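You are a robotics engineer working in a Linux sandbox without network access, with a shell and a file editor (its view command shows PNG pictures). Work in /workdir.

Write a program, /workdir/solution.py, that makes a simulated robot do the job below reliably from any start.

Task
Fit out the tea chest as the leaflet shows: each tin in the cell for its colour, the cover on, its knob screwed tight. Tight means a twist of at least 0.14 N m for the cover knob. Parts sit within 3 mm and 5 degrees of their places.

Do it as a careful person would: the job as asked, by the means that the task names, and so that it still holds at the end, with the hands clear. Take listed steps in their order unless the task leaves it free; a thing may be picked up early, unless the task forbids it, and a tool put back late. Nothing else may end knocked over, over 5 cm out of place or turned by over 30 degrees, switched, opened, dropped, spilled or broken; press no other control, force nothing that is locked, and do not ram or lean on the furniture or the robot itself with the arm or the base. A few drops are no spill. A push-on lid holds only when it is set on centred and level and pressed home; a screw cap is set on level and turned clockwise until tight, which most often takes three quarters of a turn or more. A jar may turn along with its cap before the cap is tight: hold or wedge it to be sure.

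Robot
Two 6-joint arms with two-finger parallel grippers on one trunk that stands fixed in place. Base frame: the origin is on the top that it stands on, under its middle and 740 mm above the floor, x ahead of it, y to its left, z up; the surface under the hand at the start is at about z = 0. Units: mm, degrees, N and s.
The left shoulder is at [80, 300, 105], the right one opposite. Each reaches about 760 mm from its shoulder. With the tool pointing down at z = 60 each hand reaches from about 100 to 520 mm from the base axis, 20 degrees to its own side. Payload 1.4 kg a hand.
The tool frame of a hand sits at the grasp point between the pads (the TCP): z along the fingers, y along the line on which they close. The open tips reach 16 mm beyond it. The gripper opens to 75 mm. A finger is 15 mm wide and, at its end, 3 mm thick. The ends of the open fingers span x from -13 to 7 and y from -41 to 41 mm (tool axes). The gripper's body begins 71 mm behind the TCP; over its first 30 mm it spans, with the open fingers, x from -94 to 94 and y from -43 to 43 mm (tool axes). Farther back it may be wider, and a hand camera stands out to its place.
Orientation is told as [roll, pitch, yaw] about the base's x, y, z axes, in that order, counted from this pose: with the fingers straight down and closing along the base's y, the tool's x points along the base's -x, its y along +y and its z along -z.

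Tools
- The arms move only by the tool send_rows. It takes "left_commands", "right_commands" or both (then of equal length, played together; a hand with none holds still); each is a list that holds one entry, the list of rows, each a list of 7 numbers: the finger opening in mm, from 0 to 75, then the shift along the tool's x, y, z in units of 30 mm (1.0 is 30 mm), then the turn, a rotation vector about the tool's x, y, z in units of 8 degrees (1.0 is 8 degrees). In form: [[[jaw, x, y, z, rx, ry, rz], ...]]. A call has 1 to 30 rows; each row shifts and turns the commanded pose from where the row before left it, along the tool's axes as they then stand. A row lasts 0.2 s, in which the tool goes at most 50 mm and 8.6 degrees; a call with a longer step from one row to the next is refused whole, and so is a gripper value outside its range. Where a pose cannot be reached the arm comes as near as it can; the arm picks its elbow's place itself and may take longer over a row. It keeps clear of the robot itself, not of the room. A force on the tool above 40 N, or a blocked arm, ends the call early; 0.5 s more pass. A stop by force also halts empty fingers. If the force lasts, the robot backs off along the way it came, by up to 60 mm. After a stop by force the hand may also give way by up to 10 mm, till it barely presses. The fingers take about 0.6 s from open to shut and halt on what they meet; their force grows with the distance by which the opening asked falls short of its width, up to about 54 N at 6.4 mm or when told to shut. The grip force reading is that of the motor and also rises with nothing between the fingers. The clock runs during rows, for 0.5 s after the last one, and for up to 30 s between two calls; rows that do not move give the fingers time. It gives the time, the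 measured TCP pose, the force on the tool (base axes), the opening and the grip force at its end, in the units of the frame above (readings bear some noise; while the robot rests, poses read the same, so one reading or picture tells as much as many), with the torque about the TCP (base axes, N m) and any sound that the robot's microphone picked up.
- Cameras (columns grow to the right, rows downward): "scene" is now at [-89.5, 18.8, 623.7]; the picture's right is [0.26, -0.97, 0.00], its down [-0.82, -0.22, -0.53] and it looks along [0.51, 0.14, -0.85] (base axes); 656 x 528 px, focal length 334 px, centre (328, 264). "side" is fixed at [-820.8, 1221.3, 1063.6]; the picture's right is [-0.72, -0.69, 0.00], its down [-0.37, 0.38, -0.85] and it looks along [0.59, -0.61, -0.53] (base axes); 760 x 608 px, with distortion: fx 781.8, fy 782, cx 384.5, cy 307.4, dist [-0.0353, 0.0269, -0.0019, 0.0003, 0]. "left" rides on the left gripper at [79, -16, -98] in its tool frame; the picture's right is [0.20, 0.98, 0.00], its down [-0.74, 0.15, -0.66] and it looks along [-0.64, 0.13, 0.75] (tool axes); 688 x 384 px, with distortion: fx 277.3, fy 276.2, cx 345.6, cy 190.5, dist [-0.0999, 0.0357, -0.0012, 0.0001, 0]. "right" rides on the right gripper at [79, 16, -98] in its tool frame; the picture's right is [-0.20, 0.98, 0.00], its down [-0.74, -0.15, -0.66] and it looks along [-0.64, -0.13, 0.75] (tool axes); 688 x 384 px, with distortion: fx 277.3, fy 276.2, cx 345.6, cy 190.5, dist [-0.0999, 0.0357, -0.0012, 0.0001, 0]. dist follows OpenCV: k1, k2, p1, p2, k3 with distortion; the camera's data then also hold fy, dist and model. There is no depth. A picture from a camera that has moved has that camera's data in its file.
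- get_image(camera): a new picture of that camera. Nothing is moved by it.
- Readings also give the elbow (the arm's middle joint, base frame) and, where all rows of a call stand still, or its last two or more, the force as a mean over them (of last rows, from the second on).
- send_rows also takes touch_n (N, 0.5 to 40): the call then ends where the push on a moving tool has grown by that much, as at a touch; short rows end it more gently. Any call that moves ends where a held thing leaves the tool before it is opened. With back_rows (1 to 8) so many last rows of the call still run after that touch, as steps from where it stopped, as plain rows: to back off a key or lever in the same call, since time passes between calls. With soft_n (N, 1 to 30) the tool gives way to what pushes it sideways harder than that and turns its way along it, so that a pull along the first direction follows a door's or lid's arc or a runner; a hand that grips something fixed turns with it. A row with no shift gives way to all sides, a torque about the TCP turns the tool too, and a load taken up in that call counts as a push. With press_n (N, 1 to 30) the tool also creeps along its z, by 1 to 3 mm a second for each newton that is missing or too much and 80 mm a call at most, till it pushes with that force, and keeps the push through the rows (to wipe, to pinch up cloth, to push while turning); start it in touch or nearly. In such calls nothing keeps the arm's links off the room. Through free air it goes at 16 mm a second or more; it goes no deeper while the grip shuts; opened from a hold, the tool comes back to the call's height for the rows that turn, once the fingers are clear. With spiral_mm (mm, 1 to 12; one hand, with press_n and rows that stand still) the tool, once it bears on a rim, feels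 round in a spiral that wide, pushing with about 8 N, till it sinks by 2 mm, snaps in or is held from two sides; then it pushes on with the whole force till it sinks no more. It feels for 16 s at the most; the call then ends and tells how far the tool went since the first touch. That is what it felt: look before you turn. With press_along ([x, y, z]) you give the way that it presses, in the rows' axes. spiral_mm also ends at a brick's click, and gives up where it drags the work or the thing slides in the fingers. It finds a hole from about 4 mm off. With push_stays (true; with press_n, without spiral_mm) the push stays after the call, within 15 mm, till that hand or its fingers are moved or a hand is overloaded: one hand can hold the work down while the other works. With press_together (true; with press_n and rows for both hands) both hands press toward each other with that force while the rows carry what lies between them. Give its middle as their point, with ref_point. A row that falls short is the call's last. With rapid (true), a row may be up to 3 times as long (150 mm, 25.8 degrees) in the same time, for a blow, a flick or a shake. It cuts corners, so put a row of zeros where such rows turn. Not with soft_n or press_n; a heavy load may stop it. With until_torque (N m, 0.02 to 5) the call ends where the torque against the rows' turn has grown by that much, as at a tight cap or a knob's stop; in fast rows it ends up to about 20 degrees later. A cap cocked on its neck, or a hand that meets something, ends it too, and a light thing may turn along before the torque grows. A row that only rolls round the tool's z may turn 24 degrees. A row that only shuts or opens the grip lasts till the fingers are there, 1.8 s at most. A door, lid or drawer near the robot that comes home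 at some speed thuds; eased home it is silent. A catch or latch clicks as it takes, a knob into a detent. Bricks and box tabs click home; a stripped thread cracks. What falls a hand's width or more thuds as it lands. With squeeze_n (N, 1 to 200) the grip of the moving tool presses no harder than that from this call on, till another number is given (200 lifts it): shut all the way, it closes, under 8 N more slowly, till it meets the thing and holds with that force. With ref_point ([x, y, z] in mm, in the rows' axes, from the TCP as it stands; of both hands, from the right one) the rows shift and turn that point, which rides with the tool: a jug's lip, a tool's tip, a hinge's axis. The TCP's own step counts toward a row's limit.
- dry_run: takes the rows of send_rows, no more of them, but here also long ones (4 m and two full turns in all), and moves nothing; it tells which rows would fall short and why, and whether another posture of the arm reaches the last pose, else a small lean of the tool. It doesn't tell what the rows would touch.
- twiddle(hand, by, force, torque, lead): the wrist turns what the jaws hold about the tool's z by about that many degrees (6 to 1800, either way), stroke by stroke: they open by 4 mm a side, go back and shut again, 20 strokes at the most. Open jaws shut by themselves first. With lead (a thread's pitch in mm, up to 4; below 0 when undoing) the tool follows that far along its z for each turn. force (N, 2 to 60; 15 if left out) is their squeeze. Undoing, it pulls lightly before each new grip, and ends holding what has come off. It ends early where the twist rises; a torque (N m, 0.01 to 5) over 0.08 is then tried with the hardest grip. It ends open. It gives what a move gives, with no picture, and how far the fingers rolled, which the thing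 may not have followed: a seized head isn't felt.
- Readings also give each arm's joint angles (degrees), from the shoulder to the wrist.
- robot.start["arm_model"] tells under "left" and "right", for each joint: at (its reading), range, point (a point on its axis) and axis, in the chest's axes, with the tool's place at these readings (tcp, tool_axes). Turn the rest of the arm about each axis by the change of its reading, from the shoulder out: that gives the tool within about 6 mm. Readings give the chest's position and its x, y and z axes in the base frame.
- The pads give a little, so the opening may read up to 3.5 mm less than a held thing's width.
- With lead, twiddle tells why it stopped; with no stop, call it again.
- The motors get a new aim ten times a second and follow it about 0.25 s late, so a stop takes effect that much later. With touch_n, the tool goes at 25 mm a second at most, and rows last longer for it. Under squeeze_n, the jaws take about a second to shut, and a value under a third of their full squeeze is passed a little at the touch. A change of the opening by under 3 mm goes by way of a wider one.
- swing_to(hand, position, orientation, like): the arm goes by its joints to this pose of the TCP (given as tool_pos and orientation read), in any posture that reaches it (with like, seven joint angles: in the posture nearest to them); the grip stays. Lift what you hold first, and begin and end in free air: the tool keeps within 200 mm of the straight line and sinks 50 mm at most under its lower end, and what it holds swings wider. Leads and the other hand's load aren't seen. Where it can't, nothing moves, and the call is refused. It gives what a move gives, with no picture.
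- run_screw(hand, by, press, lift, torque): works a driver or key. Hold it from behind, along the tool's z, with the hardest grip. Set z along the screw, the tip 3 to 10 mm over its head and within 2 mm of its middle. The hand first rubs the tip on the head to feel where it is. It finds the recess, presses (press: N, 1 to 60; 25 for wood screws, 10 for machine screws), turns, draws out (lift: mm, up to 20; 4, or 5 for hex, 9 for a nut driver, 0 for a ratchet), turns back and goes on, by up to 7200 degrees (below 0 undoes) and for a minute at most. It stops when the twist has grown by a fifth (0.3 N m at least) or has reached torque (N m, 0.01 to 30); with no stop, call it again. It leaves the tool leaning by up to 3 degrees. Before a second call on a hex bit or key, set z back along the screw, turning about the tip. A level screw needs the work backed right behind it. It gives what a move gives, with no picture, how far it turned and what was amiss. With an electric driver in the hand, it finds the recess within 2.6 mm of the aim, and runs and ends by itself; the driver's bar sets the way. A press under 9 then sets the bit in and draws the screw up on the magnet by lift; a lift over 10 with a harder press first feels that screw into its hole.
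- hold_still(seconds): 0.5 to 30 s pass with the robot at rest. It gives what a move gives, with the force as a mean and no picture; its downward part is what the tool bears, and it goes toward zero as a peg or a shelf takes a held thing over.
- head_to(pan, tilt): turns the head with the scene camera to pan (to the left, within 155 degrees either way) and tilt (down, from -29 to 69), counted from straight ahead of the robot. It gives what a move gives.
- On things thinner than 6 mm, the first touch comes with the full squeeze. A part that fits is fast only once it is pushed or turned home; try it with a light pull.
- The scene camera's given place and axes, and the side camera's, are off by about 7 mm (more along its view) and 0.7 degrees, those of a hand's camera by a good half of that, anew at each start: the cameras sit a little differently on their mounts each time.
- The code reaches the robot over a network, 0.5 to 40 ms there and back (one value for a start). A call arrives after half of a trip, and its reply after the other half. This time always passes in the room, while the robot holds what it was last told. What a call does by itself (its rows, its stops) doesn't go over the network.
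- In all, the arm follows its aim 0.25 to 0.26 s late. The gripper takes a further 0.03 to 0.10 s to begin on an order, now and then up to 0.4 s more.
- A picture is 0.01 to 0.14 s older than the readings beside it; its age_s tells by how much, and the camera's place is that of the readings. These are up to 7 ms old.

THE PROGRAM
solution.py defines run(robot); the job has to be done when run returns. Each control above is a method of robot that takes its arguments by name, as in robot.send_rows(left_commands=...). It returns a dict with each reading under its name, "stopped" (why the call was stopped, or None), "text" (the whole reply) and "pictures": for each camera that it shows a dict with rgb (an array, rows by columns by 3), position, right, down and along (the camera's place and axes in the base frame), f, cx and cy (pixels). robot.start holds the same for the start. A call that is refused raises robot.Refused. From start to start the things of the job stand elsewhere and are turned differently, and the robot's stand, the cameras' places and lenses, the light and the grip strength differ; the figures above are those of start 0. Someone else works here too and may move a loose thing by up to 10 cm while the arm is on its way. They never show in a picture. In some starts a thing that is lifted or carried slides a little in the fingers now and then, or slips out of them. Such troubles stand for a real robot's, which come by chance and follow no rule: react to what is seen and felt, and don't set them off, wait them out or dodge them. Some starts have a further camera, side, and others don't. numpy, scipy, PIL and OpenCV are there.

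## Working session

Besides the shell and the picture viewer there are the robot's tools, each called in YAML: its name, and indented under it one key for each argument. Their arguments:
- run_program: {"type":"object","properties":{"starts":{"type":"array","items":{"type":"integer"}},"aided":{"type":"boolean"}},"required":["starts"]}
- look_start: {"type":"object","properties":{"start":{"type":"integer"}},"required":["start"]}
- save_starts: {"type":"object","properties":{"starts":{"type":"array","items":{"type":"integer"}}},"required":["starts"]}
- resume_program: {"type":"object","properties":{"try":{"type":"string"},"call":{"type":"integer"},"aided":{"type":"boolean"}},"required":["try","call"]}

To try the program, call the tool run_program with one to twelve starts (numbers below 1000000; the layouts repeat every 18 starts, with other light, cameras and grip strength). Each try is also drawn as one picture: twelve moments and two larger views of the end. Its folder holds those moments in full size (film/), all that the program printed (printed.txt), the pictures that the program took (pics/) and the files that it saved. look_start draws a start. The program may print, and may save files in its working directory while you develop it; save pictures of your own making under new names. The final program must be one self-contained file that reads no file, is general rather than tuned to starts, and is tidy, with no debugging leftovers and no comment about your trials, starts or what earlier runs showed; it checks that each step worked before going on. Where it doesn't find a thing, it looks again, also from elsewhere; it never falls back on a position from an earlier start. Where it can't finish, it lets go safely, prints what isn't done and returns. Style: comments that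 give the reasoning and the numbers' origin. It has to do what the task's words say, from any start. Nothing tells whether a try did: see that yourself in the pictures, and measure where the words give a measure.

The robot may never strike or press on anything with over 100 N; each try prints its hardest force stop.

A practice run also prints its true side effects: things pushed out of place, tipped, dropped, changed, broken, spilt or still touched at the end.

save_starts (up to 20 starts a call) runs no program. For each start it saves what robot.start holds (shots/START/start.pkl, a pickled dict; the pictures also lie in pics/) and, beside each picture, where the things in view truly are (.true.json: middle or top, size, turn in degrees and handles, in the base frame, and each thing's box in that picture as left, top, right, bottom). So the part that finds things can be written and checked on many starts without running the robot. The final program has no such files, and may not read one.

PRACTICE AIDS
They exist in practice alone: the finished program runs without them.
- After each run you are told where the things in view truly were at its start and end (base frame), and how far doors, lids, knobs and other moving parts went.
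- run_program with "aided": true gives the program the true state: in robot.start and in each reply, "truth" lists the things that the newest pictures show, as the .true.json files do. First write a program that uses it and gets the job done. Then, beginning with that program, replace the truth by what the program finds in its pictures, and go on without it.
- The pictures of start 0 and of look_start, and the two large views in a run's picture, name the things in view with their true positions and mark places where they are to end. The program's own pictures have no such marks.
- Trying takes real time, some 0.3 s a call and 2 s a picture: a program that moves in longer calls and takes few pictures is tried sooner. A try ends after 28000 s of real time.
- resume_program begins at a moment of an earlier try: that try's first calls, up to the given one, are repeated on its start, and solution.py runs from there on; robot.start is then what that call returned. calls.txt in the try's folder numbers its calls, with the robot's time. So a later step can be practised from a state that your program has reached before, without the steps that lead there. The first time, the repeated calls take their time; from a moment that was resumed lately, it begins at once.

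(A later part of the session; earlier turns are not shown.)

```bash
cd /workdir && cat src/70_handling.py
```

```text
# ---------------------------------------------------------------- picking and putting

# One carry: a hold (see there) is taken on the part at its start and let go at its goal.
Move = collections.namedtuple("Move", "cost arm hold start goal is_last")


class Handling(Bench):
    """Chooses holds, takes parts up and sets them down."""

    HOVER = 38.0  # over a hold: the tips are then about 20 mm over the part

    # ------------------------------------------------------------ planning

    @property
    def holder(self):
        return next((arm for arm in self.arms if arm.load), None)

    def holds(self, part):
        """The holds on a part; if it is in a hand, first the one that it has now."""
        return ([inverse(self.holder.grip)] if self.holder else []) + part.holds()

    def awkwardness(self, arm, part, tools, opening, rise):
        """For some poses of the tool, how awkward it is to hold a part there and to draw off
        by a rise: near 0 in plenty of room, about 10 where it is tight, inf where it can't be."""
        costs, postures = np.full(len(tools), np.inf), {}
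        # The hand comes from above, and its pads lean by 30 degrees at most.
        for number in np.flatnonzero((tools[:, 2, 2] < -0.45) & (np.abs(tools[:, 2, 1]) < 0.52)):
            tool = tools[number]
            low = arm.calibration.joints(tool)
            high = arm.calibration.joints(drawn_off(tool, rise)) if leeway(low) > 3 else None
            if leeway(high) > 3:
                own = min(arm.own_gap(low, opening + 4), arm.own_gap(high, opening + 4)) if low[2] > 95 else 99
                if own > 3:
                    postures[number] = low
                    costs[number] = (12 / min(leeway(low), leeway(high)) + 8 * np.exp(-own / 6)
                                     + 15 * (1 + tool[2, 2]) + 8 * abs(tool[2, 1])
                                     + max(0, 55 - high[2]) / 3  # stretched out, the arm aims badly
                                     + 10 * (opening == OPEN)    # no room to spare between the pads
                                     + sum(8 * np.exp(-length(low - joints) / 40)
                                           for one, joints in self.mishaps if one is arm))
        if postures:
            near = [thing for thing in self.obstacles(arm, part) if thing.distance(tools[0, :3, 3]) < 400]
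            gaps = arm.gaps(postures.values(), near, opening + 4)
            costs[list(postures)] += np.where(gaps > 0, 7 * np.exp(-gaps / 3) + 2 * np.exp(-gaps / 12), np.inf).sum(0)
        return costs

    def options(self, part, pose, rise=HOVER):
        """For each arm and hold that works on a part at a pose: how awkward it is, and on
        which twin of the pose it is least so."""
        twins, holds, options = np.array(part.twins(pose)), np.array(self.holds(part)), {}
        openings = np.array([part.openings(hold)[0] for hold in holds])
        for arm, opening in itertools.product(self.arms, set(openings)):
            numbers = np.flatnonzero(openings == opening)
            tools = (twins @ holds[numbers, None]).reshape(-1, 4, 4)
            costs = self.awkwardness(arm, part, tools, opening, rise).reshape(len(numbers), -1)
            options.update({(arm, number): (cost.min(), twins[cost.argmin()])
                            for number, cost in zip(numbers, costs) if cost.min() < np.inf})
        return options

    def free_spots(self, part, count):
        """Level places in front of the robot with much room around them, far apart and in easy
        reach. The first one suits both arms."""
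        spots = self.spots[::7]
        spots = spots[(self.board.distance(spots) < 70) & (spots[:, 0] > 150)]
        level = np.ptp(self.grounded(spots[:, None] + 50 * circle(8))[..., 2], axis=1) == 0
        reach = np.array([length((spots - shoulder(arm.side))[:, :2]) for arm in self.arms])
        around = [thing for thing in self.obstacles(self.arms[0], part) if thing not in (self.worktop, self.board)]
        room = np.min([thing.distance(spots + 20 * Z) for thing in around], 0)
        worth = (np.minimum(room, 110) - np.abs(reach - 370).min(0) / 6 - length(spots - part.place) / 15
                 - 1000 * ~(level & (room > 45)))
        chosen = [spots[(worth - np.maximum(reach.max(0) - 430, 0) / 2).argmax()]]
        while len(chosen) < count:
            worth = worth - 100 * np.exp(-length(spots - chosen[-1]) / 120)
            chosen.append(spots[worth.argmax()])
        return chosen

    def plan(self, part, ends):
        """The first move of the easiest way to one of some ends, each given by its options.
        Where no hold serves both there and here, the part is set down on the way, standing
        or lying, and taken anew."""
        taking = {(self.holder, 0): (0, part.pose)} if self.holder else self.options(part, part.pose)
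        holds, stops = self.holds(part), []
        onward = collections.defaultdict(lambda: (np.inf, None, False))  # from each hold: cost, goal, is_last

        def offer(options, further, is_last):
            for key, (cost, twin) in options.items():
                if cost + further < onward[key][0]:
                    onward[key] = cost + further, twin, is_last

        def easiest(options):
            return min((Move(cost + onward[key][0], key[0], holds[key[1]], twin, *onward[key][1:])
                        for key, (cost, twin) in options.items()),
                       key=lambda move: move.cost, default=Move(np.inf, *[None] * 5))

        for end in ends:
            offer(end, 0, True)
        for rests, bearable in ((part.rests(), 20), (part.upsets(), 32)):
            if taking and isinstance(part, Turned) and easiest(taking).cost > bearable:
                stops += self.stops(part, rests)
                for stop in stops * 3:  # up to three stops in a row, each counting 5
                    offer(stop, 5 + easiest(stop).cost, False)
        move = easiest(taking)
        note('plan', part.name, len(taking), '%.1f' % move.cost, *(() if move.cost == np.inf else (move.arm.name, 'home' if move.is_last else (move.goal[:3, 3].round(), move.goal[:3, 2]), 'tilt %.0f' % angle_between(move.hold[:3, 2], -Z), move.hold[:3, 3].round(), move.arm.calibration.joints(move.start @ move.hold).round(), move.arm.calibration.joints(move.goal @ move.hold).round())))  #DEV
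        return move

    def stops(self, part, rests):
        """The options of a part at some free spots."""
        return [self.options(part, frame(spot) @ rest) for spot in self.free_spots(part, 4) for rest in rests]

    def make_room(self, part):
        """Sets aside a tin or the knob if that makes a part much easier to take."""
        def ease():
            return min((cost for cost, _ in self.options(part, part.pose).values()), default=np.inf)

        cramped = ease()
        for other in self.things(part):
            if isinstance(other, Turned) and other.distance(part.place) < 200:
                pose, other.pose = other.pose, None
                freed, other.pose = ease(), pose
                if freed + 10 < cramped:
                    move = self.plan(other, self.stops(other, other.rests() + other.upsets()[:-1:3]))
                    if move.cost < 40:
                        self.take(other, move)
                        self.set_down(move.arm, move.goal)
                        return True
        return False

    # ------------------------------------------------------------ measuring on the way

    def refit(self, part, view, doubt=None):
        """Corrects a part's pose from a close view. False if it isn't about there."""
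        variants = part.variants(part.pose, self.grounded(part.place)) if doubt is None else [(part.pose, doubt, 0)]
        fits = {Fit(part, [view], guess, doubt, self.things(part)): handicap for guess, doubt, handicap in variants}
        fit = max(fits, key=lambda one: (one.share + one.merit) / 2 - fits[one])
        pose = part.twin_like(fit.pose, part.pose)
        note('refit', part.name, change_between(part.pose, pose).round(1), fit.count, 'merit %.2f share %.2f exposed %.2f' % (fit.merit, fit.share, fit.exposed), np.array([f.share for f in fits]))  #DEV
        # A glare may bleach it and the fingers may hide much of it, so its edges count most.
        is_there = fit.merit > part.ENOUGH or fit.share > 0.65 and fit.merit > 0.15
        if is_there:
            part.pose = pose
        return is_there

    def refit_chest(self, view):
        """The chest stands loose, and what is left of the arm's error differs from place to
        place, so it is measured again wherever something goes in."""
        chest = self.chest
        level = frame([*chest.place[:2], BOARD_TOP], spin(heading(chest.pose[:3, 0]) * Z))
        fit = Fit(chest, [view], level, [3, 3, 1.5, 0.35, 0.35, 1], self.things(chest))
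        note('chest', change_between(level, fit.pose), fit.count, '%.2f' % fit.share, np.sqrt(np.diag(fit.spread)))  #DEV
        if fit.count < 30 or fit.share < 0.45:
            return False
        chest.pose = fit.pose
        return True

    def refit_load(self, arm, view):
        part = arm.load
        for scale in (1, [4, 1, 4, 1, 4, 1]):  # the wider search is for a slide in the fingers
            fit = Fit(part, [view], part.pose, part.HELD_DOUBT * scale, self.things(part))
            if fit.share > 0.7:
                break
        note('load', part.name, change_between(part.pose, fit.pose), fit.count, '%.2f' % fit.share, np.sqrt(np.diag(fit.spread)), 'w', arm.opening)  #DEV
        if fit.share > 0.45:
            part.pose, arm.grip = fit.pose, inverse(arm.tool) @ fit.pose
        return fit.share > 0.45

    # ------------------------------------------------------------ taking and leaving

    def check_neighbours(self, part, view):
        """Someone may have moved a thing next to the part, and so perhaps under the hand."""
        for other in self.parts:
            if other.pose is not None and other is not part and other.distance(part.place) < 170:
                fit = Fit(other, [view], other.pose, other.DOUBT, self.things(other))
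                note('   neighbour', other.name, '%.2f %.2f' % (fit.exposed, fit.merit)) if fit.exposed > 0.4 and fit.merit < 0.4 else 0  #DEV
                if fit.exposed > 0.7 and fit.merit < 0.1:
                    raise Missing(other)

    def sight(self, part, move):
        """Brings the hand over a part and measures the part from there."""
        arm, part.pose = move.arm, move.start
        least = part.openings(move.hold)[0]

        def awkwardness():
            return self.awkwardness(arm, part, np.array([part.pose @ move.hold]), least, self.HOVER)[0]

        planned, hover = awkwardness(), arm.reach(drawn_off(part.pose @ move.hold, self.HOVER))
        # The wider the fingers are open, the less of the part they hide.
        arm.jaw = max(np.linspace(OPEN, least, 5), key=lambda jaw: min(self.room(arm, part, hover, jaw), 14))
        self.travel(arm, arm.lifted(hover, 20))
        for _ in range(3):
            expected = part.pose
            arm.glide(drawn_off(part.pose @ move.hold, self.HOVER))
            view = self.hand_view(arm)
            if not self.refit(part, view):
                raise Missing(part)
            if awkwardness() > planned + 6:
                raise Setback("the %s lies otherwise than it seemed" % part.name)
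            if part.is_near(part.pose, expected, 4, 4):
                break
        self.check_neighbours(part, view)

    def room(self, arm, part, posture, opening):
        return min(arm.clearances([posture], self.obstacles(arm, part, self.worktop, self.board), opening)[0],
                   2 * arm.own_gap(posture, opening))

    def take(self, part, move):
        """Grips a part and lifts it."""
        arm = move.arm
        self.attempt = arm, arm.reach(move.start @ move.hold)
        self.sight(part, move)
        tool, (least, most) = part.pose @ move.hold, part.openings(move.hold)
        # The fingers go down half way between the part and whatever is beside it.
        arm.jaw = max(np.linspace(most, least, 5),
                      key=lambda jaw: min(self.room(arm, part, arm.reach(tool), jaw), 3 + (jaw - least) / 2))
        arm.settle(drawn_off(tool, self.HOVER - 8), TIP * Z, 1.0 + (arm.jaw - least) / 12)
        arm.glide(tool, 40)
        miss = change_between(tool, arm.tool)
        note('at hold', miss.round(1), arm.jaw)  #DEV
        if length(miss[:3]) > 6:
            raise Setback("the fingers don't get round the %s" % part.name)
        if length(miss[[0, 2]]) > 1.5:
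            arm.settle(tool, TIP * Z, 1.0)
        self.origin = arm.tool
        arm.set_jaw(0)
        note('gripped', arm.opening, change_between(self.origin, arm.tool).round(1))  #DEV
        if arm.is_empty:
            raise Missing(part)
        # Closing centres the part between the pads, and leaves it as it was along them.
        along = change_between(self.origin, tool) * [1, 0, 1, 0, 1, 0]
        arm.bear(part, nudged(np.eye(4), along) @ inverse(move.hold))
        if part in self.dividers and part.rails:
            self.racks.append(Thing("rack", part.pose, part.rails))
            part.rails = []
        self.attempt, self.fumbles = (arm, arm.reach(move.goal @ move.hold)), 0
        arm.glide(drawn_off(arm.tool, self.HOVER - 8), 50)

    def let_go(self, arm, opening, rise):
        """Takes the strain off the arm, so that it doesn't spring, opens and draws off."""
        arm.relax()
        arm.bear(None)
        arm.set_jaw(opening)
        arm.glide(drawn_off(arm.tool, rise), 50)

    def set_down(self, arm, goal):
        self.travel(arm, arm.reach(drawn_off(goal @ inverse(arm.grip), self.HOVER - 8)))
        self.refit_load(arm, self.hand_view(arm))
        self.lower(arm, goal @ inverse(arm.grip))

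    def put_back(self, arm):
        self.travel(arm, arm.reach(drawn_off(self.origin, self.HOVER - 8)))
        arm.settle(drawn_off(self.origin, 20), TIP * Z, 1.0)
        self.lower(arm, self.origin)

    def lower(self, arm, tool):
        """Lowers the load until it bears on the ground, and lets go of it."""
        arm.push([raised(tool, 6), raised(tool, -7)], 4)
        if arm.tool[2, 3] > tool[2, 3] + 8:  # it is caught on an edge, as a divider on its rack
            arm.push([raised(tool, -7) @ frame(aside * Y) for aside in (7, -7, 0)], 4)
        self.let_go(arm, arm.load.openings(inverse(arm.grip))[1], self.HOVER)
```

```bash
cd /workdir && cat src/80_job.py
```

```text
# ---------------------------------------------------------------- the job


class Job(Handling):
    """The leaflet's steps."""

    def home_of(self, part, model):
        return part.twin_like(self.chest.pose @ part.home, model)

    def measure(self, arm):
        view = self.hand_view(arm)
        if not self.refit_load(arm, view):
            raise Setback("the %s doesn't sit in the fingers as it did" % arm.load.name)
        if not self.refit_chest(view):
            raise Missing(self.chest)

    def insert_divider(self, arm, home):
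        """The grooves leave 0.6 mm a side, less than the arm can be aimed. So one end is
        dipped inside the chest and rubbed along the wall until it snaps into its groove;
        then the other end is swung about it until that drops in too."""
        divider = arm.load
        span, corner = 2 * divider.half, np.array([divider.half, 0, -divider.HALF_HEIGHT])

        def aim(along, aside, height, far_aside, far_height):
            """The tool's pose that puts the two lower corners so far from their places."""
            turn = spin(np.degrees([0, far_height - height, aside - far_aside]) / span)
            return home @ frame(corner + [along, aside, height], turn) @ frame(-corner) @ inverse(arm.grip)

        def state():
            corners = np.array([corner, corner * [-1, 1, 1]])
            near, far = carry(inverse(home) @ divider.pose, corners) - corners
            note('   state', np.r_[near, far[1:]].round(1), 'F', (arm.force @ home[:3, :3]).round(1))  #DEV
            return np.r_[near, far[1:]]

        self.travel(arm, arm.reach(aim(-14, 0, 58, 0, 82)))
        arm.glide(aim(-14, 0, 48, 0, 70))
        self.measure(arm)
        home = self.home_of(divider, home)
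        arm.settle(aim(-12, 0, 44, 0, 66), carry(arm.grip, corner), 2.0)
        state()
        arm.settle(aim(-10, 0, 31, 0, 54), carry(arm.grip, corner), 1.0)
        state()
        arm.push([aim(4, 0, 31, 0, 54)], 4)
        state()
        for width in (4, 7, 10):
            ends = []
            for side in (width, -width, width):
                arm.push([aim(5, side, 31, side, 54)], 4)
                ends.append(state()[1])
            if abs(ends[2] - ends[1]) < 3 and state()[0] > -3:
                break
        else:
            raise Setback("the %s doesn't find its groove" % divider.name)
        groove = np.mean(ends[1:])
        for width in (4, 8, 12):
            arm.push([aim(5, groove, 31, groove, 44)], 3)
            state()
            for side, far in ((0, 34), (width, 30), (-width, 28), (width, 26), (0, 24)):
                arm.push([aim(5, groove, 31, groove + side, far)], 4)
                state()
            if state()[4] < 33.5:
                break
        else:
            raise Setback("the far end of the %s doesn't find its groove" % divider.name)
        far = state()[3]
        for height in (20, 10, 0, -8):
            arm.push([aim(0, groove, height, far, height)], 3)
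            state()
        for depth in (-8, -14, -20):
            if state()[[2, 4]].max() < 3:
                break
            arm.push([aim(a, groove + b, depth, far + b, depth - 8) for a, b in ((6, 0), (0, 6), (-6, 0), (0, -6), (0, 0))], 2)
        if state()[[2, 4]].max() > 4:
            raise Setback("the %s doesn't go all the way down" % divider.name)
        self.let_go(arm, divider.LOOSE, 40)

    def lower_tin(self, arm, home):
        tin = arm.load
        others = [carry(self.chest.pose, other.home[:3, 3]) for other in self.done if other in self.tins]
        away = sum((unit(home[:3, 3] - place) for place in others if length(home[:3, 3] - place) < 70), np.zeros(3))
        self.travel(arm, arm.reach(frame(12 * away + (tin.ABOVE + 4) * Z) @ home @ inverse(arm.grip)))
        arm.glide(raised(home @ inverse(arm.grip), tin.ABOVE))
        self.measure(arm)
        tool = self.home_of(tin, home) @ inverse(arm.grip)
        foot = carry(arm.grip, -35 * Z)
        for _ in range(4):
            arm.settle(raised(tool, 44), foot, 0.9)
            arm.push([raised(tool, 26)], 4)
            miss = carry(arm.tool, foot) - carry(tool, foot)
            note('   tin', miss)  #DEV
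            if miss[2] < 32:
                break
            arm.glide(raised(tool, 48))
        else:
            raise Setback("the %s doesn't go into its cell" % tin.name)
        arm.push([raised(tool, -5)], 5)
        note('   tin', carry(arm.tool, foot) - carry(tool, foot))  #DEV
        self.let_go(arm, tin.LOOSE, 32)

    def measure_tins(self):
        """From over the cover's stud, the tins hide nearly all of the chest. So they are
        measured in it once more, from the side, and their lids then stand in for it."""
        chest, places = self.chest, collections.defaultdict(list)
        for view in self.close_views(chest.place + 60 * Z, distances=(200, 280)):
            if self.refit_chest(view):
                for tin in self.tins:
                    chest.single_out(tin)
                    self.refit(tin, view, [1.5, 1.5, 0.6, 0.5, 0.5, 0.01])
                    places[tin].append(carry(inverse(chest.pose), tin.place))
                    tin.pose = chest.pose @ frame(np.median(places[tin], 0))
                    chest.take_in(tin)

    def lower_cover(self, arm, home):
        cover = arm.load
        self.travel(arm, arm.reach(raised(home @ inverse(arm.grip), cover.ABOVE)))
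        self.measure(arm)
        arm.settle(raised(self.home_of(cover, home) @ inverse(arm.grip), 76), arm.grip[:3, 3], 3)
        for _ in range(6):
            arm.glide(raised(self.home_of(cover, home) @ inverse(arm.grip), 50), 40)
            self.measure(arm)
            home = self.home_of(cover, home)
            tool = home @ inverse(arm.grip)
            arm.settle(raised(tool, 44), arm.grip[:3, 3], 0.6)
            arm.push([raised(tool, 28)], 6)
            miss = change_between(home, cover.pose)
            note('   cover', miss, arm.force)  #DEV
            if miss[2] < 33:
                break
        else:
            raise Setback("the cover doesn't go over the chest")
        arm.push([raised(tool, -12)], 8)
        note('   cover', change_between(home, cover.pose), arm.force)  #DEV
        self.let_go(arm, cover.LOOSE, 32)

    def lower_knob(self, arm, home):
        """Sets the knob on the stud and gives it a first turn, so that it stays there."""
        knob = arm.load
        self.travel(arm, arm.reach(raised(home @ inverse(arm.grip), knob.ABOVE)))
        for _ in range(4):
            view = self.hand_view(arm)
            if not self.refit_load(arm, view):
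                raise Missing(knob)
            self.refit(self.cover, view, 0.6 * self.cover.DOUBT)
            home = knob.twin_like(self.seat(), home)
            tool = home @ inverse(arm.grip)
            arm.settle(raised(tool, 17), carry(arm.grip, -16 * Z), 0.6)
            arm.push([raised(tool, 10), raised(tool, -2)], 4)
            miss = change_between(home, knob.pose)
            note('   knob', miss, arm.force)  #DEV
            if miss[2] < 9.5 and length(miss[:2]) < 3.5:
                break
            arm.glide(raised(tool, knob.ABOVE - 8))
        else:
            raise Setback("the knob doesn't go over the stud")
        tools = self.stroke(arm, raised(home, 2), inverse(arm.grip), 0)
        arm.push(tools, 2)
        self.let_go(arm, knob.LOOSE, 25)

    def seat(self):
        return self.cover.pose @ inverse(self.cover.home) @ self.knob.home

    def stroke(self, arm, seat, grasp, widest=80):
        """The tool's poses for as long a clockwise turn about the stud as the arm can make."""
        obstacles = self.obstacles(arm, self.knob)

        def is_free(tool):
            joints = arm.calibration.joints(tool)
            return (min(leeway(joints), leeway(arm.calibration.joints(raised(tool, 30)))) > 2
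                    and arm.clearances([joints], obstacles, self.knob.LOOSE)[0] > 3)

        def sweep(yaws):
            return list(itertools.takewhile(is_free, (seat @ frame(axes=spin(yaw * Z)) @ grasp for yaw in yaws)))

        return sweep(range(8, widest + 1, 8))[::-1] + [seat @ grasp] + sweep(range(-8, -81, -8))

    def screw_knob(self):
        """Runs the knob down its six turns of thread, and then tightens it."""
        knob, seat = self.knob, self.seat()
        arm = min(self.arms, key=lambda one: length(seat[:3, 3] - carry(one.calibration.foot(), shoulder(one.side))))
        seat = frame(seat[:3, 3] + 2 * Z, spin(heading(shoulder(arm.side) - seat[:3, 3]) * Z))
        grasp = max((hold(7 * Z, 6 * Z, tilt) for tilt in range(0, 31, 5)),
                    key=lambda one: len(self.stroke(arm, seat, one)))
        tools = self.stroke(arm, seat, grasp)
        note('screw', arm.name, len(tools), angle_between(grasp[:3, 2], -Z), arm.reach(tools[0]), arm.reach(tools[-1]))  #DEV
        arm.jaw = knob.WIDE
        self.travel(arm, arm.reach(raised(seat @ grasp, 30)))
        if self.refit(knob, self.hand_view(arm)):
            seat[:2, 3] = knob.place[:2]
            tools = self.stroke(arm, seat, grasp)
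        arm.glide(seat @ grasp)
        back = tools[len(tools) // 2::-1]
        for _ in range(math.ceil(3300 / (8 * len(tools)))):
            arm.move([arm.reach(tool) for tool in back], 200)
            arm.set_jaw(0, squeeze_n=20)
            arm.push(tools[1:], 1)
            twist, back = arm.moment[2], tools[::-1]
            note('   stroke', twist, '%.2f' % (arm.aim - arm.joints)[5], arm.opening, change_between(tools[-1], arm.tool))  #DEV
            if arm.is_empty:
                raise Missing(knob)
            arm.set_jaw(knob.LOOSE, squeeze_n=200)
            if twist > 0.15 or 8 * (len(tools) - 1) * (_ + 1) > 2160:
                arm.move([arm.reach(tool) for tool in back[:len(back) // 2]], 200)
                if self.tighten(arm, seat, grasp):
                    arm.glide(raised(arm.tool, 30), 50)
                    return
                back = tools[len(tools) // 2::-1]
        raise Setback("the knob doesn't get tight")

    def tighten(self, arm, seat, grasp):
        arm.settle(seat @ grasp, 0 * Z, 1.5)
        arm.set_jaw(0)
        twists = []
        for yaw in np.arange(-1.5, -30, -1.5):
            arm.push([seat @ frame(axes=spin(yaw * Z)) @ grasp], 2)
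            twists.append(arm.moment[2])
            if twists[-1] > 0.4 or len(twists) > 4 and max(twists) < 0.17:
                break
        note('   tighten', np.array(twists))  #DEV
        arm.relax()
        arm.set_jaw(self.knob.LOOSE)
        return twists[-1] > 0.4 or np.median(twists) > 0.24

    def place_of(self, part):
        """The pose that a part should have once it is put in. The knob then rests on its thread."""
        return raised(self.seat(), 4) if part is self.knob else self.chest.pose @ part.home

    def confirm(self, part, views):
        """Checks, in some views or else from further places, that a part sits where it should."""
        for view in itertools.chain(views, self.close_views(carry(self.place_of(part), part.probes.mean(0)))):
            if part is self.knob or self.refit_chest(view):
                part.pose = home = part.twin_like(self.place_of(part), part.pose)
                if self.refit(part, view, [2, 2, 2, 1, 1, 1]) and part.is_near(part.pose, home, 5, 4):
                    return
                note('confirm', part.name, False, change_between(home, part.pose))  #DEV
        raise Missing(part)

    def bring(self, part):
        """Brings a part to its place, in as many moves as that takes."""
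        for _ in range(6):
            if not self.holder and part.is_near(part.pose, self.place_of(part), 7, 6):
                return self.confirm(part, [])
            move = self.plan(part, [self.options(part, self.place_of(part), part.ABOVE)])
            if move.cost > 35 and not self.holder and self.make_room(part):
                continue
            if move.cost == np.inf:
                raise Setback("no hold brings the %s to its place" % part.name, part)
            if not self.holder:
                self.take(part, move)
                checkpoint(self, 'held ' + part.name)  #DEV
            if move.is_last:
                put = {Divider: self.insert_divider, Tin: self.lower_tin, Cover: self.lower_cover,
                       Knob: self.lower_knob}[type(part)]
                put(move.arm, move.goal)
                return self.confirm(part, [self.hand_view(move.arm)])
            self.set_down(move.arm, move.goal)
        raise Setback("the %s doesn't come into a hold that takes it to its place" % part.name)

    def back_out(self):
        """Gets the hands out of whatever they were at."""
        for arm in self.arms:
            if not arm.load and arm.jaw == 0:
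                arm.set_jaw(min(arm.opening + 10, OPEN), squeeze_n=200)
            if arm.tool[2, 3] < 140:
                with contextlib.suppress(Setback):
                    arm.move([arm.lifted(arm.joints, height) for height in (15, 30, 45)], 50)

    def recover(self, part, doubtful):
        """After a setback: puts back a load that keeps failing, and looks again for what is in doubt."""
        arm = self.holder
        load = arm and arm.load
        self.back_out()
        checkpoint(self, 'recover')  #DEV
        self.fumbles += 1
        if self.holder and (self.fumbles > 2 or load is not part):
            self.put_back(arm)
        elif self.holder:
            self.refit_load(arm, self.hand_view(arm))
        for thing in (self.chest, *self.parts):
            is_lost = thing.pose is None and thing in (self.chest, part)
            if (is_lost or thing in (doubtful, load)) and not (self.holder and thing is load):
                self.find_again(thing)

    def persist(self, step, part):
        """Does a step, and after each setback looks again and begins it anew."""
        self.mishaps, setback = [], Missing(part) if part.pose is None else None
        for _ in range(10):
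            self.attempt = None
            try:
                if setback:
                    self.recover(part, setback.thing)
                return step()
            except Setback as latest:
                note('SETBACK', latest, truth(part.name))  #DEV
                setback = latest
                if self.attempt and not setback.thing:
                    self.mishaps.append(self.attempt)
        raise setback

    def fit(self, part):
        if part is self.cover:
            self.measure_tins()
        self.persist(lambda: self.bring(part), part)
        if part is self.knob:
            checkpoint(self, 'on stud')  #DEV
            self.persist(self.screw_knob, part)
        elif part is not self.cover:
            self.chest.take_in(part)
        self.done.append(part)
        checkpoint(self, part.name)  #DEV

    def finish(self):
        """Puts back what is still in a hand, and takes the hands out of the way."""
        for _ in range(3):
            with contextlib.suppress(Setback, self.robot.Refused):
                self.back_out()
                if self.holder:
                    self.put_back(self.holder)
                for arm in self.arms:
                    self.rest(arm)
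                return


def run(robot):
    job = Job(robot)
    try:
        job.survey()
        for part in job.parts:
            job.fit(part)
    except (Setback, robot.Refused) as trouble:
        left = [part.name for part in job.parts if part not in job.done]
        print("Gave up: %s. Not done: %s." % (trouble, ", ".join(left)))
    job.finish()
```

```bash
cd /workdir && cat src/40_things.py src/42_hand.py
```

```text
# ---------------------------------------------------------------- the things
# Sizes are the parts' own, measured in calibrated pictures. A colour is given as ranges of
# hue, saturation and value in a balanced picture, in which the worktop has the value 0.65.

BOARD_TOP = 8.0
FLOOR, RIM = 10.0, 50.0  # of the chest, over its foot
PITCH = 56.0             # from cell to cell


def within(values, low, high, soft):
    """1 inside a range, fading to 0 over a soft border."""
    return np.clip(1 + np.minimum(values - low, high - values) / soft, 0, 1)


def colour_match(hsv, colour):
    hues, saturations, values = colour
    match = within(hsv[..., 1], *saturations, 0.12) * within(np.log(hsv[..., 2] + 1e-3), *np.log(values), 0.35)
    if hues:
        off = (hsv[..., 0] - np.mean(hues) + 180) % 360 - 180
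        match = match * within(np.abs(off), 0, np.ptp(hues) / 2, 3 + np.ptp(hues) / 4)
    return match.astype(np.float32)


def hold(point, pad, tilt, yaw=0):
    """The tool's pose in a part's axes: a point of the pads lies on a point of the part, and
    the hand comes from above, leaning toward its camera's side by the tilt."""
    return frame(point, spin(yaw * Z) @ spin(tilt * Y) @ spin(180 * X)) @ frame(-np.array(pad))


class Thing:
    """Something with a pose (None while that is unknown), a shape and a look."""

    solids = ()
    colour = None
    probes = None   # points that should show in that colour
    distinct = 0.7  # how firmly an outline must have another colour outside
    DOUBT = np.array([3, 3, 1, 0.7, 0.7, 2])  # of a pose that a search gives
    ENOUGH = 0.45   # the merit from which a fit is believed
    SURE = 0.62     # and from which no other way of resting is tried
    HELD_DOUBT = np.array([2.5, 0.4, 2.5, 0.3, 2.5, 0.2])  # of its pose between the pads
    TILES = 8       # how many patches of the worktop a search tests
    margin = 0.0    # room to keep free around it
    last_seen = None  # where it was before it went missing

    def __init__(self, name, pose=None, solids=None):
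        self.name, self.pose = name, pose
        if solids:
            self.solids = solids

    @property
    def opaque(self):
        return self.solids

    @property
    def place(self):
        return self.pose[:3, 3]

    def distance(self, points):
        local = carry(inverse(self.pose), points)
        return np.min([solid.distance(local) for solid in self.solids], 0) - self.margin

    def hides(self, eye, points, grow):
        back = inverse(self.pose)
        eye, points = carry(back, eye), carry(back, points)
        return np.any([solid.hides(eye, points, grow) for solid in self.opaque
                       if solid.distance(eye) > 10], 0)  # a camera doesn't see its own housing

    def skin(self):
        return np.vstack([solid.skin() for solid in self.solids])

    def clashes(self, pose, other):
        """Whether, at a pose, this thing would take up room that another one fills."""
        twin = Thing(self.name, pose, self.solids)
        return min(other.distance(carry(pose, self.core())).min(),
                   twin.distance(carry(other.pose, other.core())).min()) < 12

    def core(self):
        """Points well inside, for where a pose is only roughly known."""
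        return np.vstack([Solid(solid.middle, np.maximum(solid.half - 16, 0.1), solid.is_round).skin(10)
                          for solid in self.solids])

    def marks(self, eye):
        return np.vstack([box_marks(solid, eye) for solid in self.solids])

    def facing_marks(self, eye):
        """The marks that the thing itself doesn't hide from an eye."""
        rows = self.marks(eye)
        for solid in self.opaque:
            rows = rows[~solid.hides(eye, rows[:, :3], -0.4)]
        return rows

    def likeness(self, view, colour=None):
        """For each pixel, how much it looks like this thing, from 0 to 1."""
        colour = colour or self.colour
        if colour not in view.matches:
            view.matches[colour] = colour_match(view.hsv, colour)
        return view.matches[colour]

    def probe(self, view, points):
        return sample(self.likeness(view), view.project(points))

    def upsets(self):
        """The poses in which it can rest at the origin, other than upright."""
        return []

    def leanings(self):
        """The attitudes that it may have when it has fallen on or against something."""
        return []

    def variants(self, pose, ground):
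        """What a rough pose over a point of the ground may stand for: guesses for a close
        fit, each with its doubt and a handicap."""
        return [(pose, self.DOUBT, 0)]

    def openings(self, hold):
        """The least and the greatest opening with which a hold is taken or left."""
        return self.LOOSE, self.WIDE

    def twins(self, pose):
        """The poses in which it would fill the same room."""
        return [pose, nudged(pose, [0, 0, 0, 0, 0, 180])]

    def twin_like(self, pose, model):
        return min(self.twins(pose), key=lambda twin: length(change_between(model, twin)[3:]))

    def turn_between(self, a, b):
        return length(change_between(a, self.twin_like(b, a))[3:])

    def is_near(self, a, b, shift, turn):
        return length(a[:3, 3] - b[:3, 3]) < shift and self.turn_between(a, b) < turn


# The teas and their colours in the leaflet's order, which is that of the chest's cells.
TEAS = {"breakfast": ((2, 15), (0.5, 1), (0.15, 1.2)), "ginger": ((22, 33), (0.62, 1), (0.25, 1.3)),
        "lemon": ((40, 54), (0.45, 1), (0.2, 1.3)), "mint": ((80, 140), (0.24, 1), (0.08, 0.9)),
        "jasmine": (None, (0, 0.18), (0.3, 1.4)), "earl grey": ((200, 228), (0.35, 1), (0.1, 1)),
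        "berry": ((262, 305), (0.25, 1), (0.08, 0.9)), "assam": (None, (0, 0.35), (0.01, 0.22))}


class Chest(Thing):
    """Its origin is the middle of its foot; x points to the back row, y to the red end.
    Once a divider or a tin is in, it counts as a piece of the chest."""

    PLINTH = Solid((0, 0, 5), (72, 128, 5))
    WALLS = (*[Solid((58.5 * s, 0, 30), (4.5, 119, 20)) for s in (1, -1)],
             *[Solid((0, 114.5 * s, 30), (63, 4.5, 20)) for s in (1, -1)])
    # Its edges are rounded, so it shows about a millimetre less at top and foot.
    SHOWN = tuple(Solid(solid.middle, solid.half - Z) for solid in (PLINTH, *WALLS))
    # Each cell's floor has a dot of its tea's colour.
    DOTS = np.array([[PITCH * row, PITCH * (1.5 - cell), FLOOR] for row in (0.5, -0.5) for cell in range(4)])
    DOT_RADIUS = 15.7
    colour = ((15, 35), (0.28, 0.9), (0.04, 0.55))

    def __init__(self):
        super().__init__("tea chest")
        self.contents, self.probes = {}, self.DOTS.copy()

    @property
    def solids(self):
        return (self.PLINTH, *self.WALLS, *self.contents.values())

    @property
    def opaque(self):
        return (*self.SHOWN, *self.contents.values())

    def rests(self):
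        return [frame(axes=spin(yaw * Z)) for yaw in range(-30, 31, 5)]

    def probe(self, view, points):
        pixels = view.project(points)
        return np.stack([sample(self.likeness(view, colour), pixels[..., cell, :])
                         for cell, colour in enumerate(TEAS.values())], -1)

    def marks(self, eye):
        rows = [ring_marks(dot, self.DOT_RADIUS, LIGHT_INSIDE, 20) for dot in self.DOTS]
        rows += [ring_marks(piece.middle + 35 * Z, Tin.RING, ANY_LINE, 16) if piece.is_round
                 else box_marks(piece, eye, LIGHT_INSIDE) for piece in self.contents.values()]
        walls = box_marks(Solid((0, 0, 30), (62.9, 118.9, 19.1)), eye)
        # Where the walls stand before the plinth, wood meets wood and shows no edge.
        walls = walls[~self.PLINTH.hides(eye, eye + 3 * (walls[:, :3] - eye), 1.5)]
        return np.vstack(rows + [walls, box_marks(self.SHOWN[0], eye)])

    def take_in(self, part):
        shape, place = part.solids[0], carry(inverse(self.pose), part.place)
        if shape.is_round:  # a tin has 2 mm of play in its cell; a divider has hardly any
            self.contents[part] = Solid((*place[:2], part.home[2, 3]), shape.half, is_round=True)
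            self.probes[part.cell, 2] = FLOOR + 70
        else:
            self.contents[part] = Solid(part.home[:3, 3], np.abs(part.home[:3, :3]) @ shape.half)
        part.pose = None

    def single_out(self, part):
        part.pose = self.pose @ frame(self.contents.pop(part).middle, part.home[:3, :3])


class Divider(Thing):
    """Its origin is its middle; x runs along it, z is up when it stands in the chest."""

    colour = ((28, 42), (0.18, 0.62), (0.2, 1.0))
    HALF_HEIGHT = 19.0
    TILES = 50
    WIDE, LOOSE = 28.0, 16.0
    ABOVE, WEIGHT = 52.0, 0.15

    def __init__(self, slot):
        """Slot 0 runs along the chest, slots 1 to 3 across it."""
        self.half = 57.5 if slot else 113.5
        super().__init__("short divider %d" % slot if slot else "long divider",
                         solids=[Solid((0, 0, 0), (self.half, 2, self.HALF_HEIGHT))])
        self.home = (frame((0, PITCH * (2 - slot), FLOOR + self.HALF_HEIGHT)) if slot
                     else frame((FLOOR + self.HALF_HEIGHT) * Z, spin(90 * Z)))
        self.probes = np.linspace((-self.half + 4, 0, 12), (self.half - 4, 0, 12), 8)
        self.rails = [Solid((0, 6 * s, -12), (0.6 * self.half, 3, 7)) for s in (1, -1)]  # while in its rack

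    @property
    def opaque(self):
        return [*self.solids, *self.rails]

    def rests(self):
        return [frame(self.HALF_HEIGHT * Z, spin(yaw * Z)) for yaw in range(80, 101, 5)]

    def variants(self, pose, ground):
        # Its long edges fit as well when it is shifted along them.
        return [(pose @ frame(shift * X), self.DOUBT, 0.1 * bool(shift)) for shift in range(-32, 33, 8)]

    def holds(self):
        # Between the notches, the tips 15 mm under the top edge and so 9 mm over the rails.
        return [hold((x, 0, 4), (0, 0, TIP), tilt) for x in (34, 88) if x < self.half
                for tilt in range(-10, 41, 5)]

    def marks(self, eye):
        return box_marks(self.solids[0], eye, gap=3.0)


class Turned(Thing):
    """A round thing. Its origin is its middle; z points to its top."""

    profile = ()
    DOUBT = np.array([3, 3, 2, 5, 5, 0.01])  # it may lean on the board's edge

    def skin(self):
        return np.vstack([radius * circle(12) + z * Z for radius, z in self.profile])

    def resting(self, slant, yaw):
        """Its pose on level ground at the origin."""
        angle = math.radians(slant)
        height = (np.array(self.profile) @ [math.sin(angle), -math.cos(angle)]).max()
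        return frame(height * Z, spin(yaw * Z) @ spin(slant * Y))

    def rests(self):
        return [self.resting(0, 0)]

    def upsets(self):
        return [self.resting(90, yaw) for yaw in range(0, 360, 24)] + [self.resting(180, 0)]

    def leanings(self):
        return [frame(axes=spin(yaw * Z) @ spin(slant * Y))
                for slant, count in zip(range(0, 181, 30), (1, 6, 10, 12, 10, 6, 1))
                for yaw in np.arange(count) * 360 / count]

    def variants(self, pose, ground):
        """One view tells little of its slant and height, so it is taken to rest on level
        ground unless it fits much better otherwise. It may also be the other way round."""
        variants = []
        for way, handicap in ((pose, 0), (pose @ frame(axes=spin(180 * Y)), 0.06)):
            variants.append((way, self.DOUBT, handicap + 0.08))
            slant = 90 * round(angle_between(way[:3, 2], Z) / 90)
            level = frame(ground) @ self.resting(slant, heading(way[:3, 2]))
            if self.is_near(level, way, 14, 25):
                doubt = np.array([[3, 3, 1.2], [0.6, 0.6, 5]]) @ np.abs(level[:3, :3])
                variants.append((level, doubt.ravel(), handicap))
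        return variants

    def twins(self, pose):
        level = self.twin_like(pose, frame(axes=spin(heading(pose[:3, 2]) * Z)))
        return [nudged(level, [0, 0, 0, 0, 0, yaw]) for yaw in range(0, 360, 10)]

    def twin_like(self, pose, model):
        axis = pose[:3, 2]
        x = unit(np.cross(model[:3, 1], axis) + 1e-6)
        return frame(pose[:3, 3], np.array([x, np.cross(axis, x), axis]).T)

    def turn_between(self, a, b):
        return angle_between(a[:3, 2], b[:3, 2])


class Tin(Turned):
    solids = (Solid((0, 0, 0), (24, 24, 35), is_round=True),)
    opaque = (Solid((0, 0, 0), (23.5, 23.5, 34), is_round=True),)
    profile = ((22.6, -35), (23.9, -33.7), (23.9, 33.8), (22.7, 35))
    probes = np.vstack([16 * circle(3, z, z + 360) + z * Z for z in (-27, 0, 27)])
    WIDE, LOOSE = 70.0, 55.0
    ABOVE, WEIGHT = 50.0, 0.7
    RING = 19.5

    def __init__(self, tea):
        super().__init__(tea + " tin")
        self.colour, self.cell = TEAS[tea], list(TEAS).index(tea)
        self.home = frame(Chest.DOTS[self.cell] + 35 * Z)
        if tea == "jasmine":
            self.distinct = 0.0  # white on white
        if self.colour[0] is None:
            self.TILES = 200  # black and white are everywhere

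    def holds(self):
        """By its top, the tips 18 mm down the 30 that stand proud of the chest. A lying tin
        can also be taken by its middle or its foot, or, where its sides are hemmed in, by its ends."""
        sideways = [(26, 70), (26, 90), (0, 60), (0, 75), (0, 90), (0, 105), (0, 120), (0, 130),
                    *[(-27, tilt) for tilt in (90, 105, 115, 120, 125, 130, 140, 160, 180)]]
        return ([hold((33 - abs(tilt) / 6) * Z, -2 * X, tilt) for tilt in range(-55, 60, 5)]
                + [hold(height * Z, 5 * Z, sense * tilt) for height, tilt in sideways for sense in (1, -1)]
                + [frame(axes=spin(90 * sense * X)) @ hold(5 * Z, 5 * Z, 0) for sense in (1, -1)])

    def openings(self, hold):
        return (OPEN, OPEN) if abs(hold[2, 1]) > 0.7 else (self.LOOSE, self.WIDE)

    def marks(self, eye):
        """Its outline, the gold band, and the ring printed on its lid, unless that is seen edge-on."""
        ring = ring_marks(35 * Z, self.RING, ANY_LINE, 30 * (angle_between(eye - 35 * Z, Z) < 70))
        return np.vstack([turned_marks(self.profile, eye, 3.5), ring_marks(20.8 * Z, 23.9, ANY_LINE, 44), ring])


class Knob(Turned):
    solids = (Solid((0, 0, 7), (15, 15, 9), is_round=True), Solid((0, 0, -9), (9, 9, 7), is_round=True))
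    opaque = (Solid((0, 0, 7.5), (15, 15, 3.5), is_round=True),)
    profile = ((8.9, -16), (9.3, -4.2), (14.9, 1.8), (14.9, 12.8), (10.4, 16))
    colour = ((16, 32), (0.25, 0.75), (0.08, 0.7))
    probes = np.vstack([10 * circle(5) + 8 * Z, -8 * Z])
    SURE = 1.0
    WIDE, LOOSE = 56.0, 44.0
    ABOVE, WEIGHT = 30.0, 0.1
    home = frame((FLOOR + 82.6 + 16) * Z)

    def holds(self):
        """By its head, or by its stem if that points up."""
        return ([hold(7 * Z, 9 * Z, tilt) for tilt in (*range(-60, 61, 5), -105, -90, -75, 75, 90, 105)]
                + [hold(-10 * Z, 11 * Z, tilt) for tilt in range(120, 241, 5)])

    def marks(self, eye):
        return turned_marks(self.profile, eye, 2.0)


class Cover(Thing):
    """Its origin is the middle of its open underside; its axes are the chest's."""

    solids = (Solid((0, 0, 39.5), (67.5, 123.5, 39.5)), Solid((0, 0, 87), (8, 8, 8), is_round=True))
    opaque = (Solid((0, 0, 81), (15, 15, 1.5), is_round=True),)
    colour = ((34, 50), (0.45, 1), (0.2, 1.2))  # of the brass plate under the stud
    probes = 10 * circle(6) + 82 * Z
    PLATE = ((16, 79.1), (16, 81.6), (15, 82.6))
    STUD_TOP = 95.0
    WIDE, LOOSE = 30.0, 24.0
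    ABOVE, WEIGHT = 82.0, 3.2
    HELD_DOUBT = np.array([1.5, 1.5, 1.5, 2, 2, 2])
    home = frame(FLOOR * Z)
    # The brown edging round its foot is all that shows clearly of the clear box.
    EDGING = (*[Solid((65.8 * s, 0, 2.6), (1.9, 120, 1.95)) for s in (1, -1)],
              *[Solid((0, 121.7 * s, 2.6), (64, 1.9, 1.95)) for s in (1, -1)])

    def rests(self):
        return [frame(axes=spin(yaw * Z)) for yaw in range(0, 180, 4)]

    def holds(self):
        # By the stud, the tips just over the plate.
        return [hold(88.5 * Z, (2, 0, 12), tilt, yaw) for tilt in range(0, 41, 5) for yaw in range(0, 180, 10)]

    def marks(self, eye):
        rows = [box_marks(strip, eye, DARK_INSIDE, 8.0) for strip in self.EDGING]
        lengthwise = [row[np.abs(row[:, 3:6]) @ strip.half > 10] for row, strip in zip(rows, self.EDGING)]
        return np.vstack([turned_marks(self.PLATE, eye, 2.0)] + lengthwise)
@functools.cache
def hand_shape(side, opening):
    """The hand's solids, and points on its skin, in the tool's axes."""
    # A finger is a wedge. At each of these z it spans x from..to and is so thick.
    sections = ((TIP, -8, 6, 3), (-14, -33, 7, 7), (-41, -62, 8, 18), (-53, -97, 8, 23), (-73, -97, 8, 23))
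    solids, skin = [], []
    for finger in (1, -1):
        rings = np.array([[(x, finger * (opening / 2 + y), z)
                           for x, y in ((far, 0), (near, 0), (near, thick), (far, thick / 2),
                                        (far / 2, thick))] for z, far, near, thick in sections])
        for ring, following, count in zip(rings, rings[1:], (5, 3, 2, 1)):
            solids.append(Hull(np.vstack([ring, following])))
            skin += list(np.linspace(ring, following, count, endpoint=False))
    body = [Solid((-45, 0, -86), (52, 44, 15)),
            Solid((-44, 0, -135), (33, 33, 35), is_round=True),  # the grip's motor
            Solid((86, -17 * side, -99), (18, 18, 16)),          # the camera
            Solid((30, -10 * side, -111), (40, 10, 10))]         # its stalk
    return solids + body, np.vstack(skin + [solid.skin(37) for solid in body])


class Hand(Thing):
    """The gripper; its pose is the tool's."""

    # The fingers' outline as the hand's own camera sees it, y counted outward from the pad:
    # two corners along the pad's far edge, then three along the finger's back.
    OUTLINES = {1: ((-7.6, 0, 15.7), (-40.9, 0, -30), (7.2, 1.55, 14.1), (7.8, 6.0, -13.8), (8.7, 18.4, -46.2)),
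                -1: ((-9.6, 0, 14.8), (-34.0, 0, -30), (7.85, 2.05, 13.1), (7.9, 6.9, -14.2), (8.0, 19.9, -45.6))}
    colour = (None, (0, 1), (0.001, 0.4))

    def __init__(self, side, opening, pose):
        solids, self.points = hand_shape(side, round(opening))
        super().__init__("hand", pose, solids)
        self.side, self.opening = side, opening

    def facing_marks(self, eye):
        rows = []
        for finger, corners in self.OUTLINES.items():
            out = finger * self.side
            corners = (np.array(corners) + self.opening / 2 * Y) * [1, out, 1]
            for first, way in ((0, -out), (2, out), (3, out)):
                a, b = corners[first:first + 2]
                rows.append(line_marks(a + 0.06 * (b - a), b - 0.06 * (b - a), way * Y, DARK_INSIDE, 3.0))
        return np.vstack(rows)


def rod(name, a, b, radius):
    """A cylinder from one point to another."""
    way = unit(b - a)
    across = unit(np.cross(way, [0.1, 1, 0.01]))
    pose = frame((a + b) / 2, np.array([across, np.cross(way, across), way]).T)
    return Thing(name, pose, [Solid((0, 0, 0), (radius, radius, length(b - a) / 2), is_round=True)])
```

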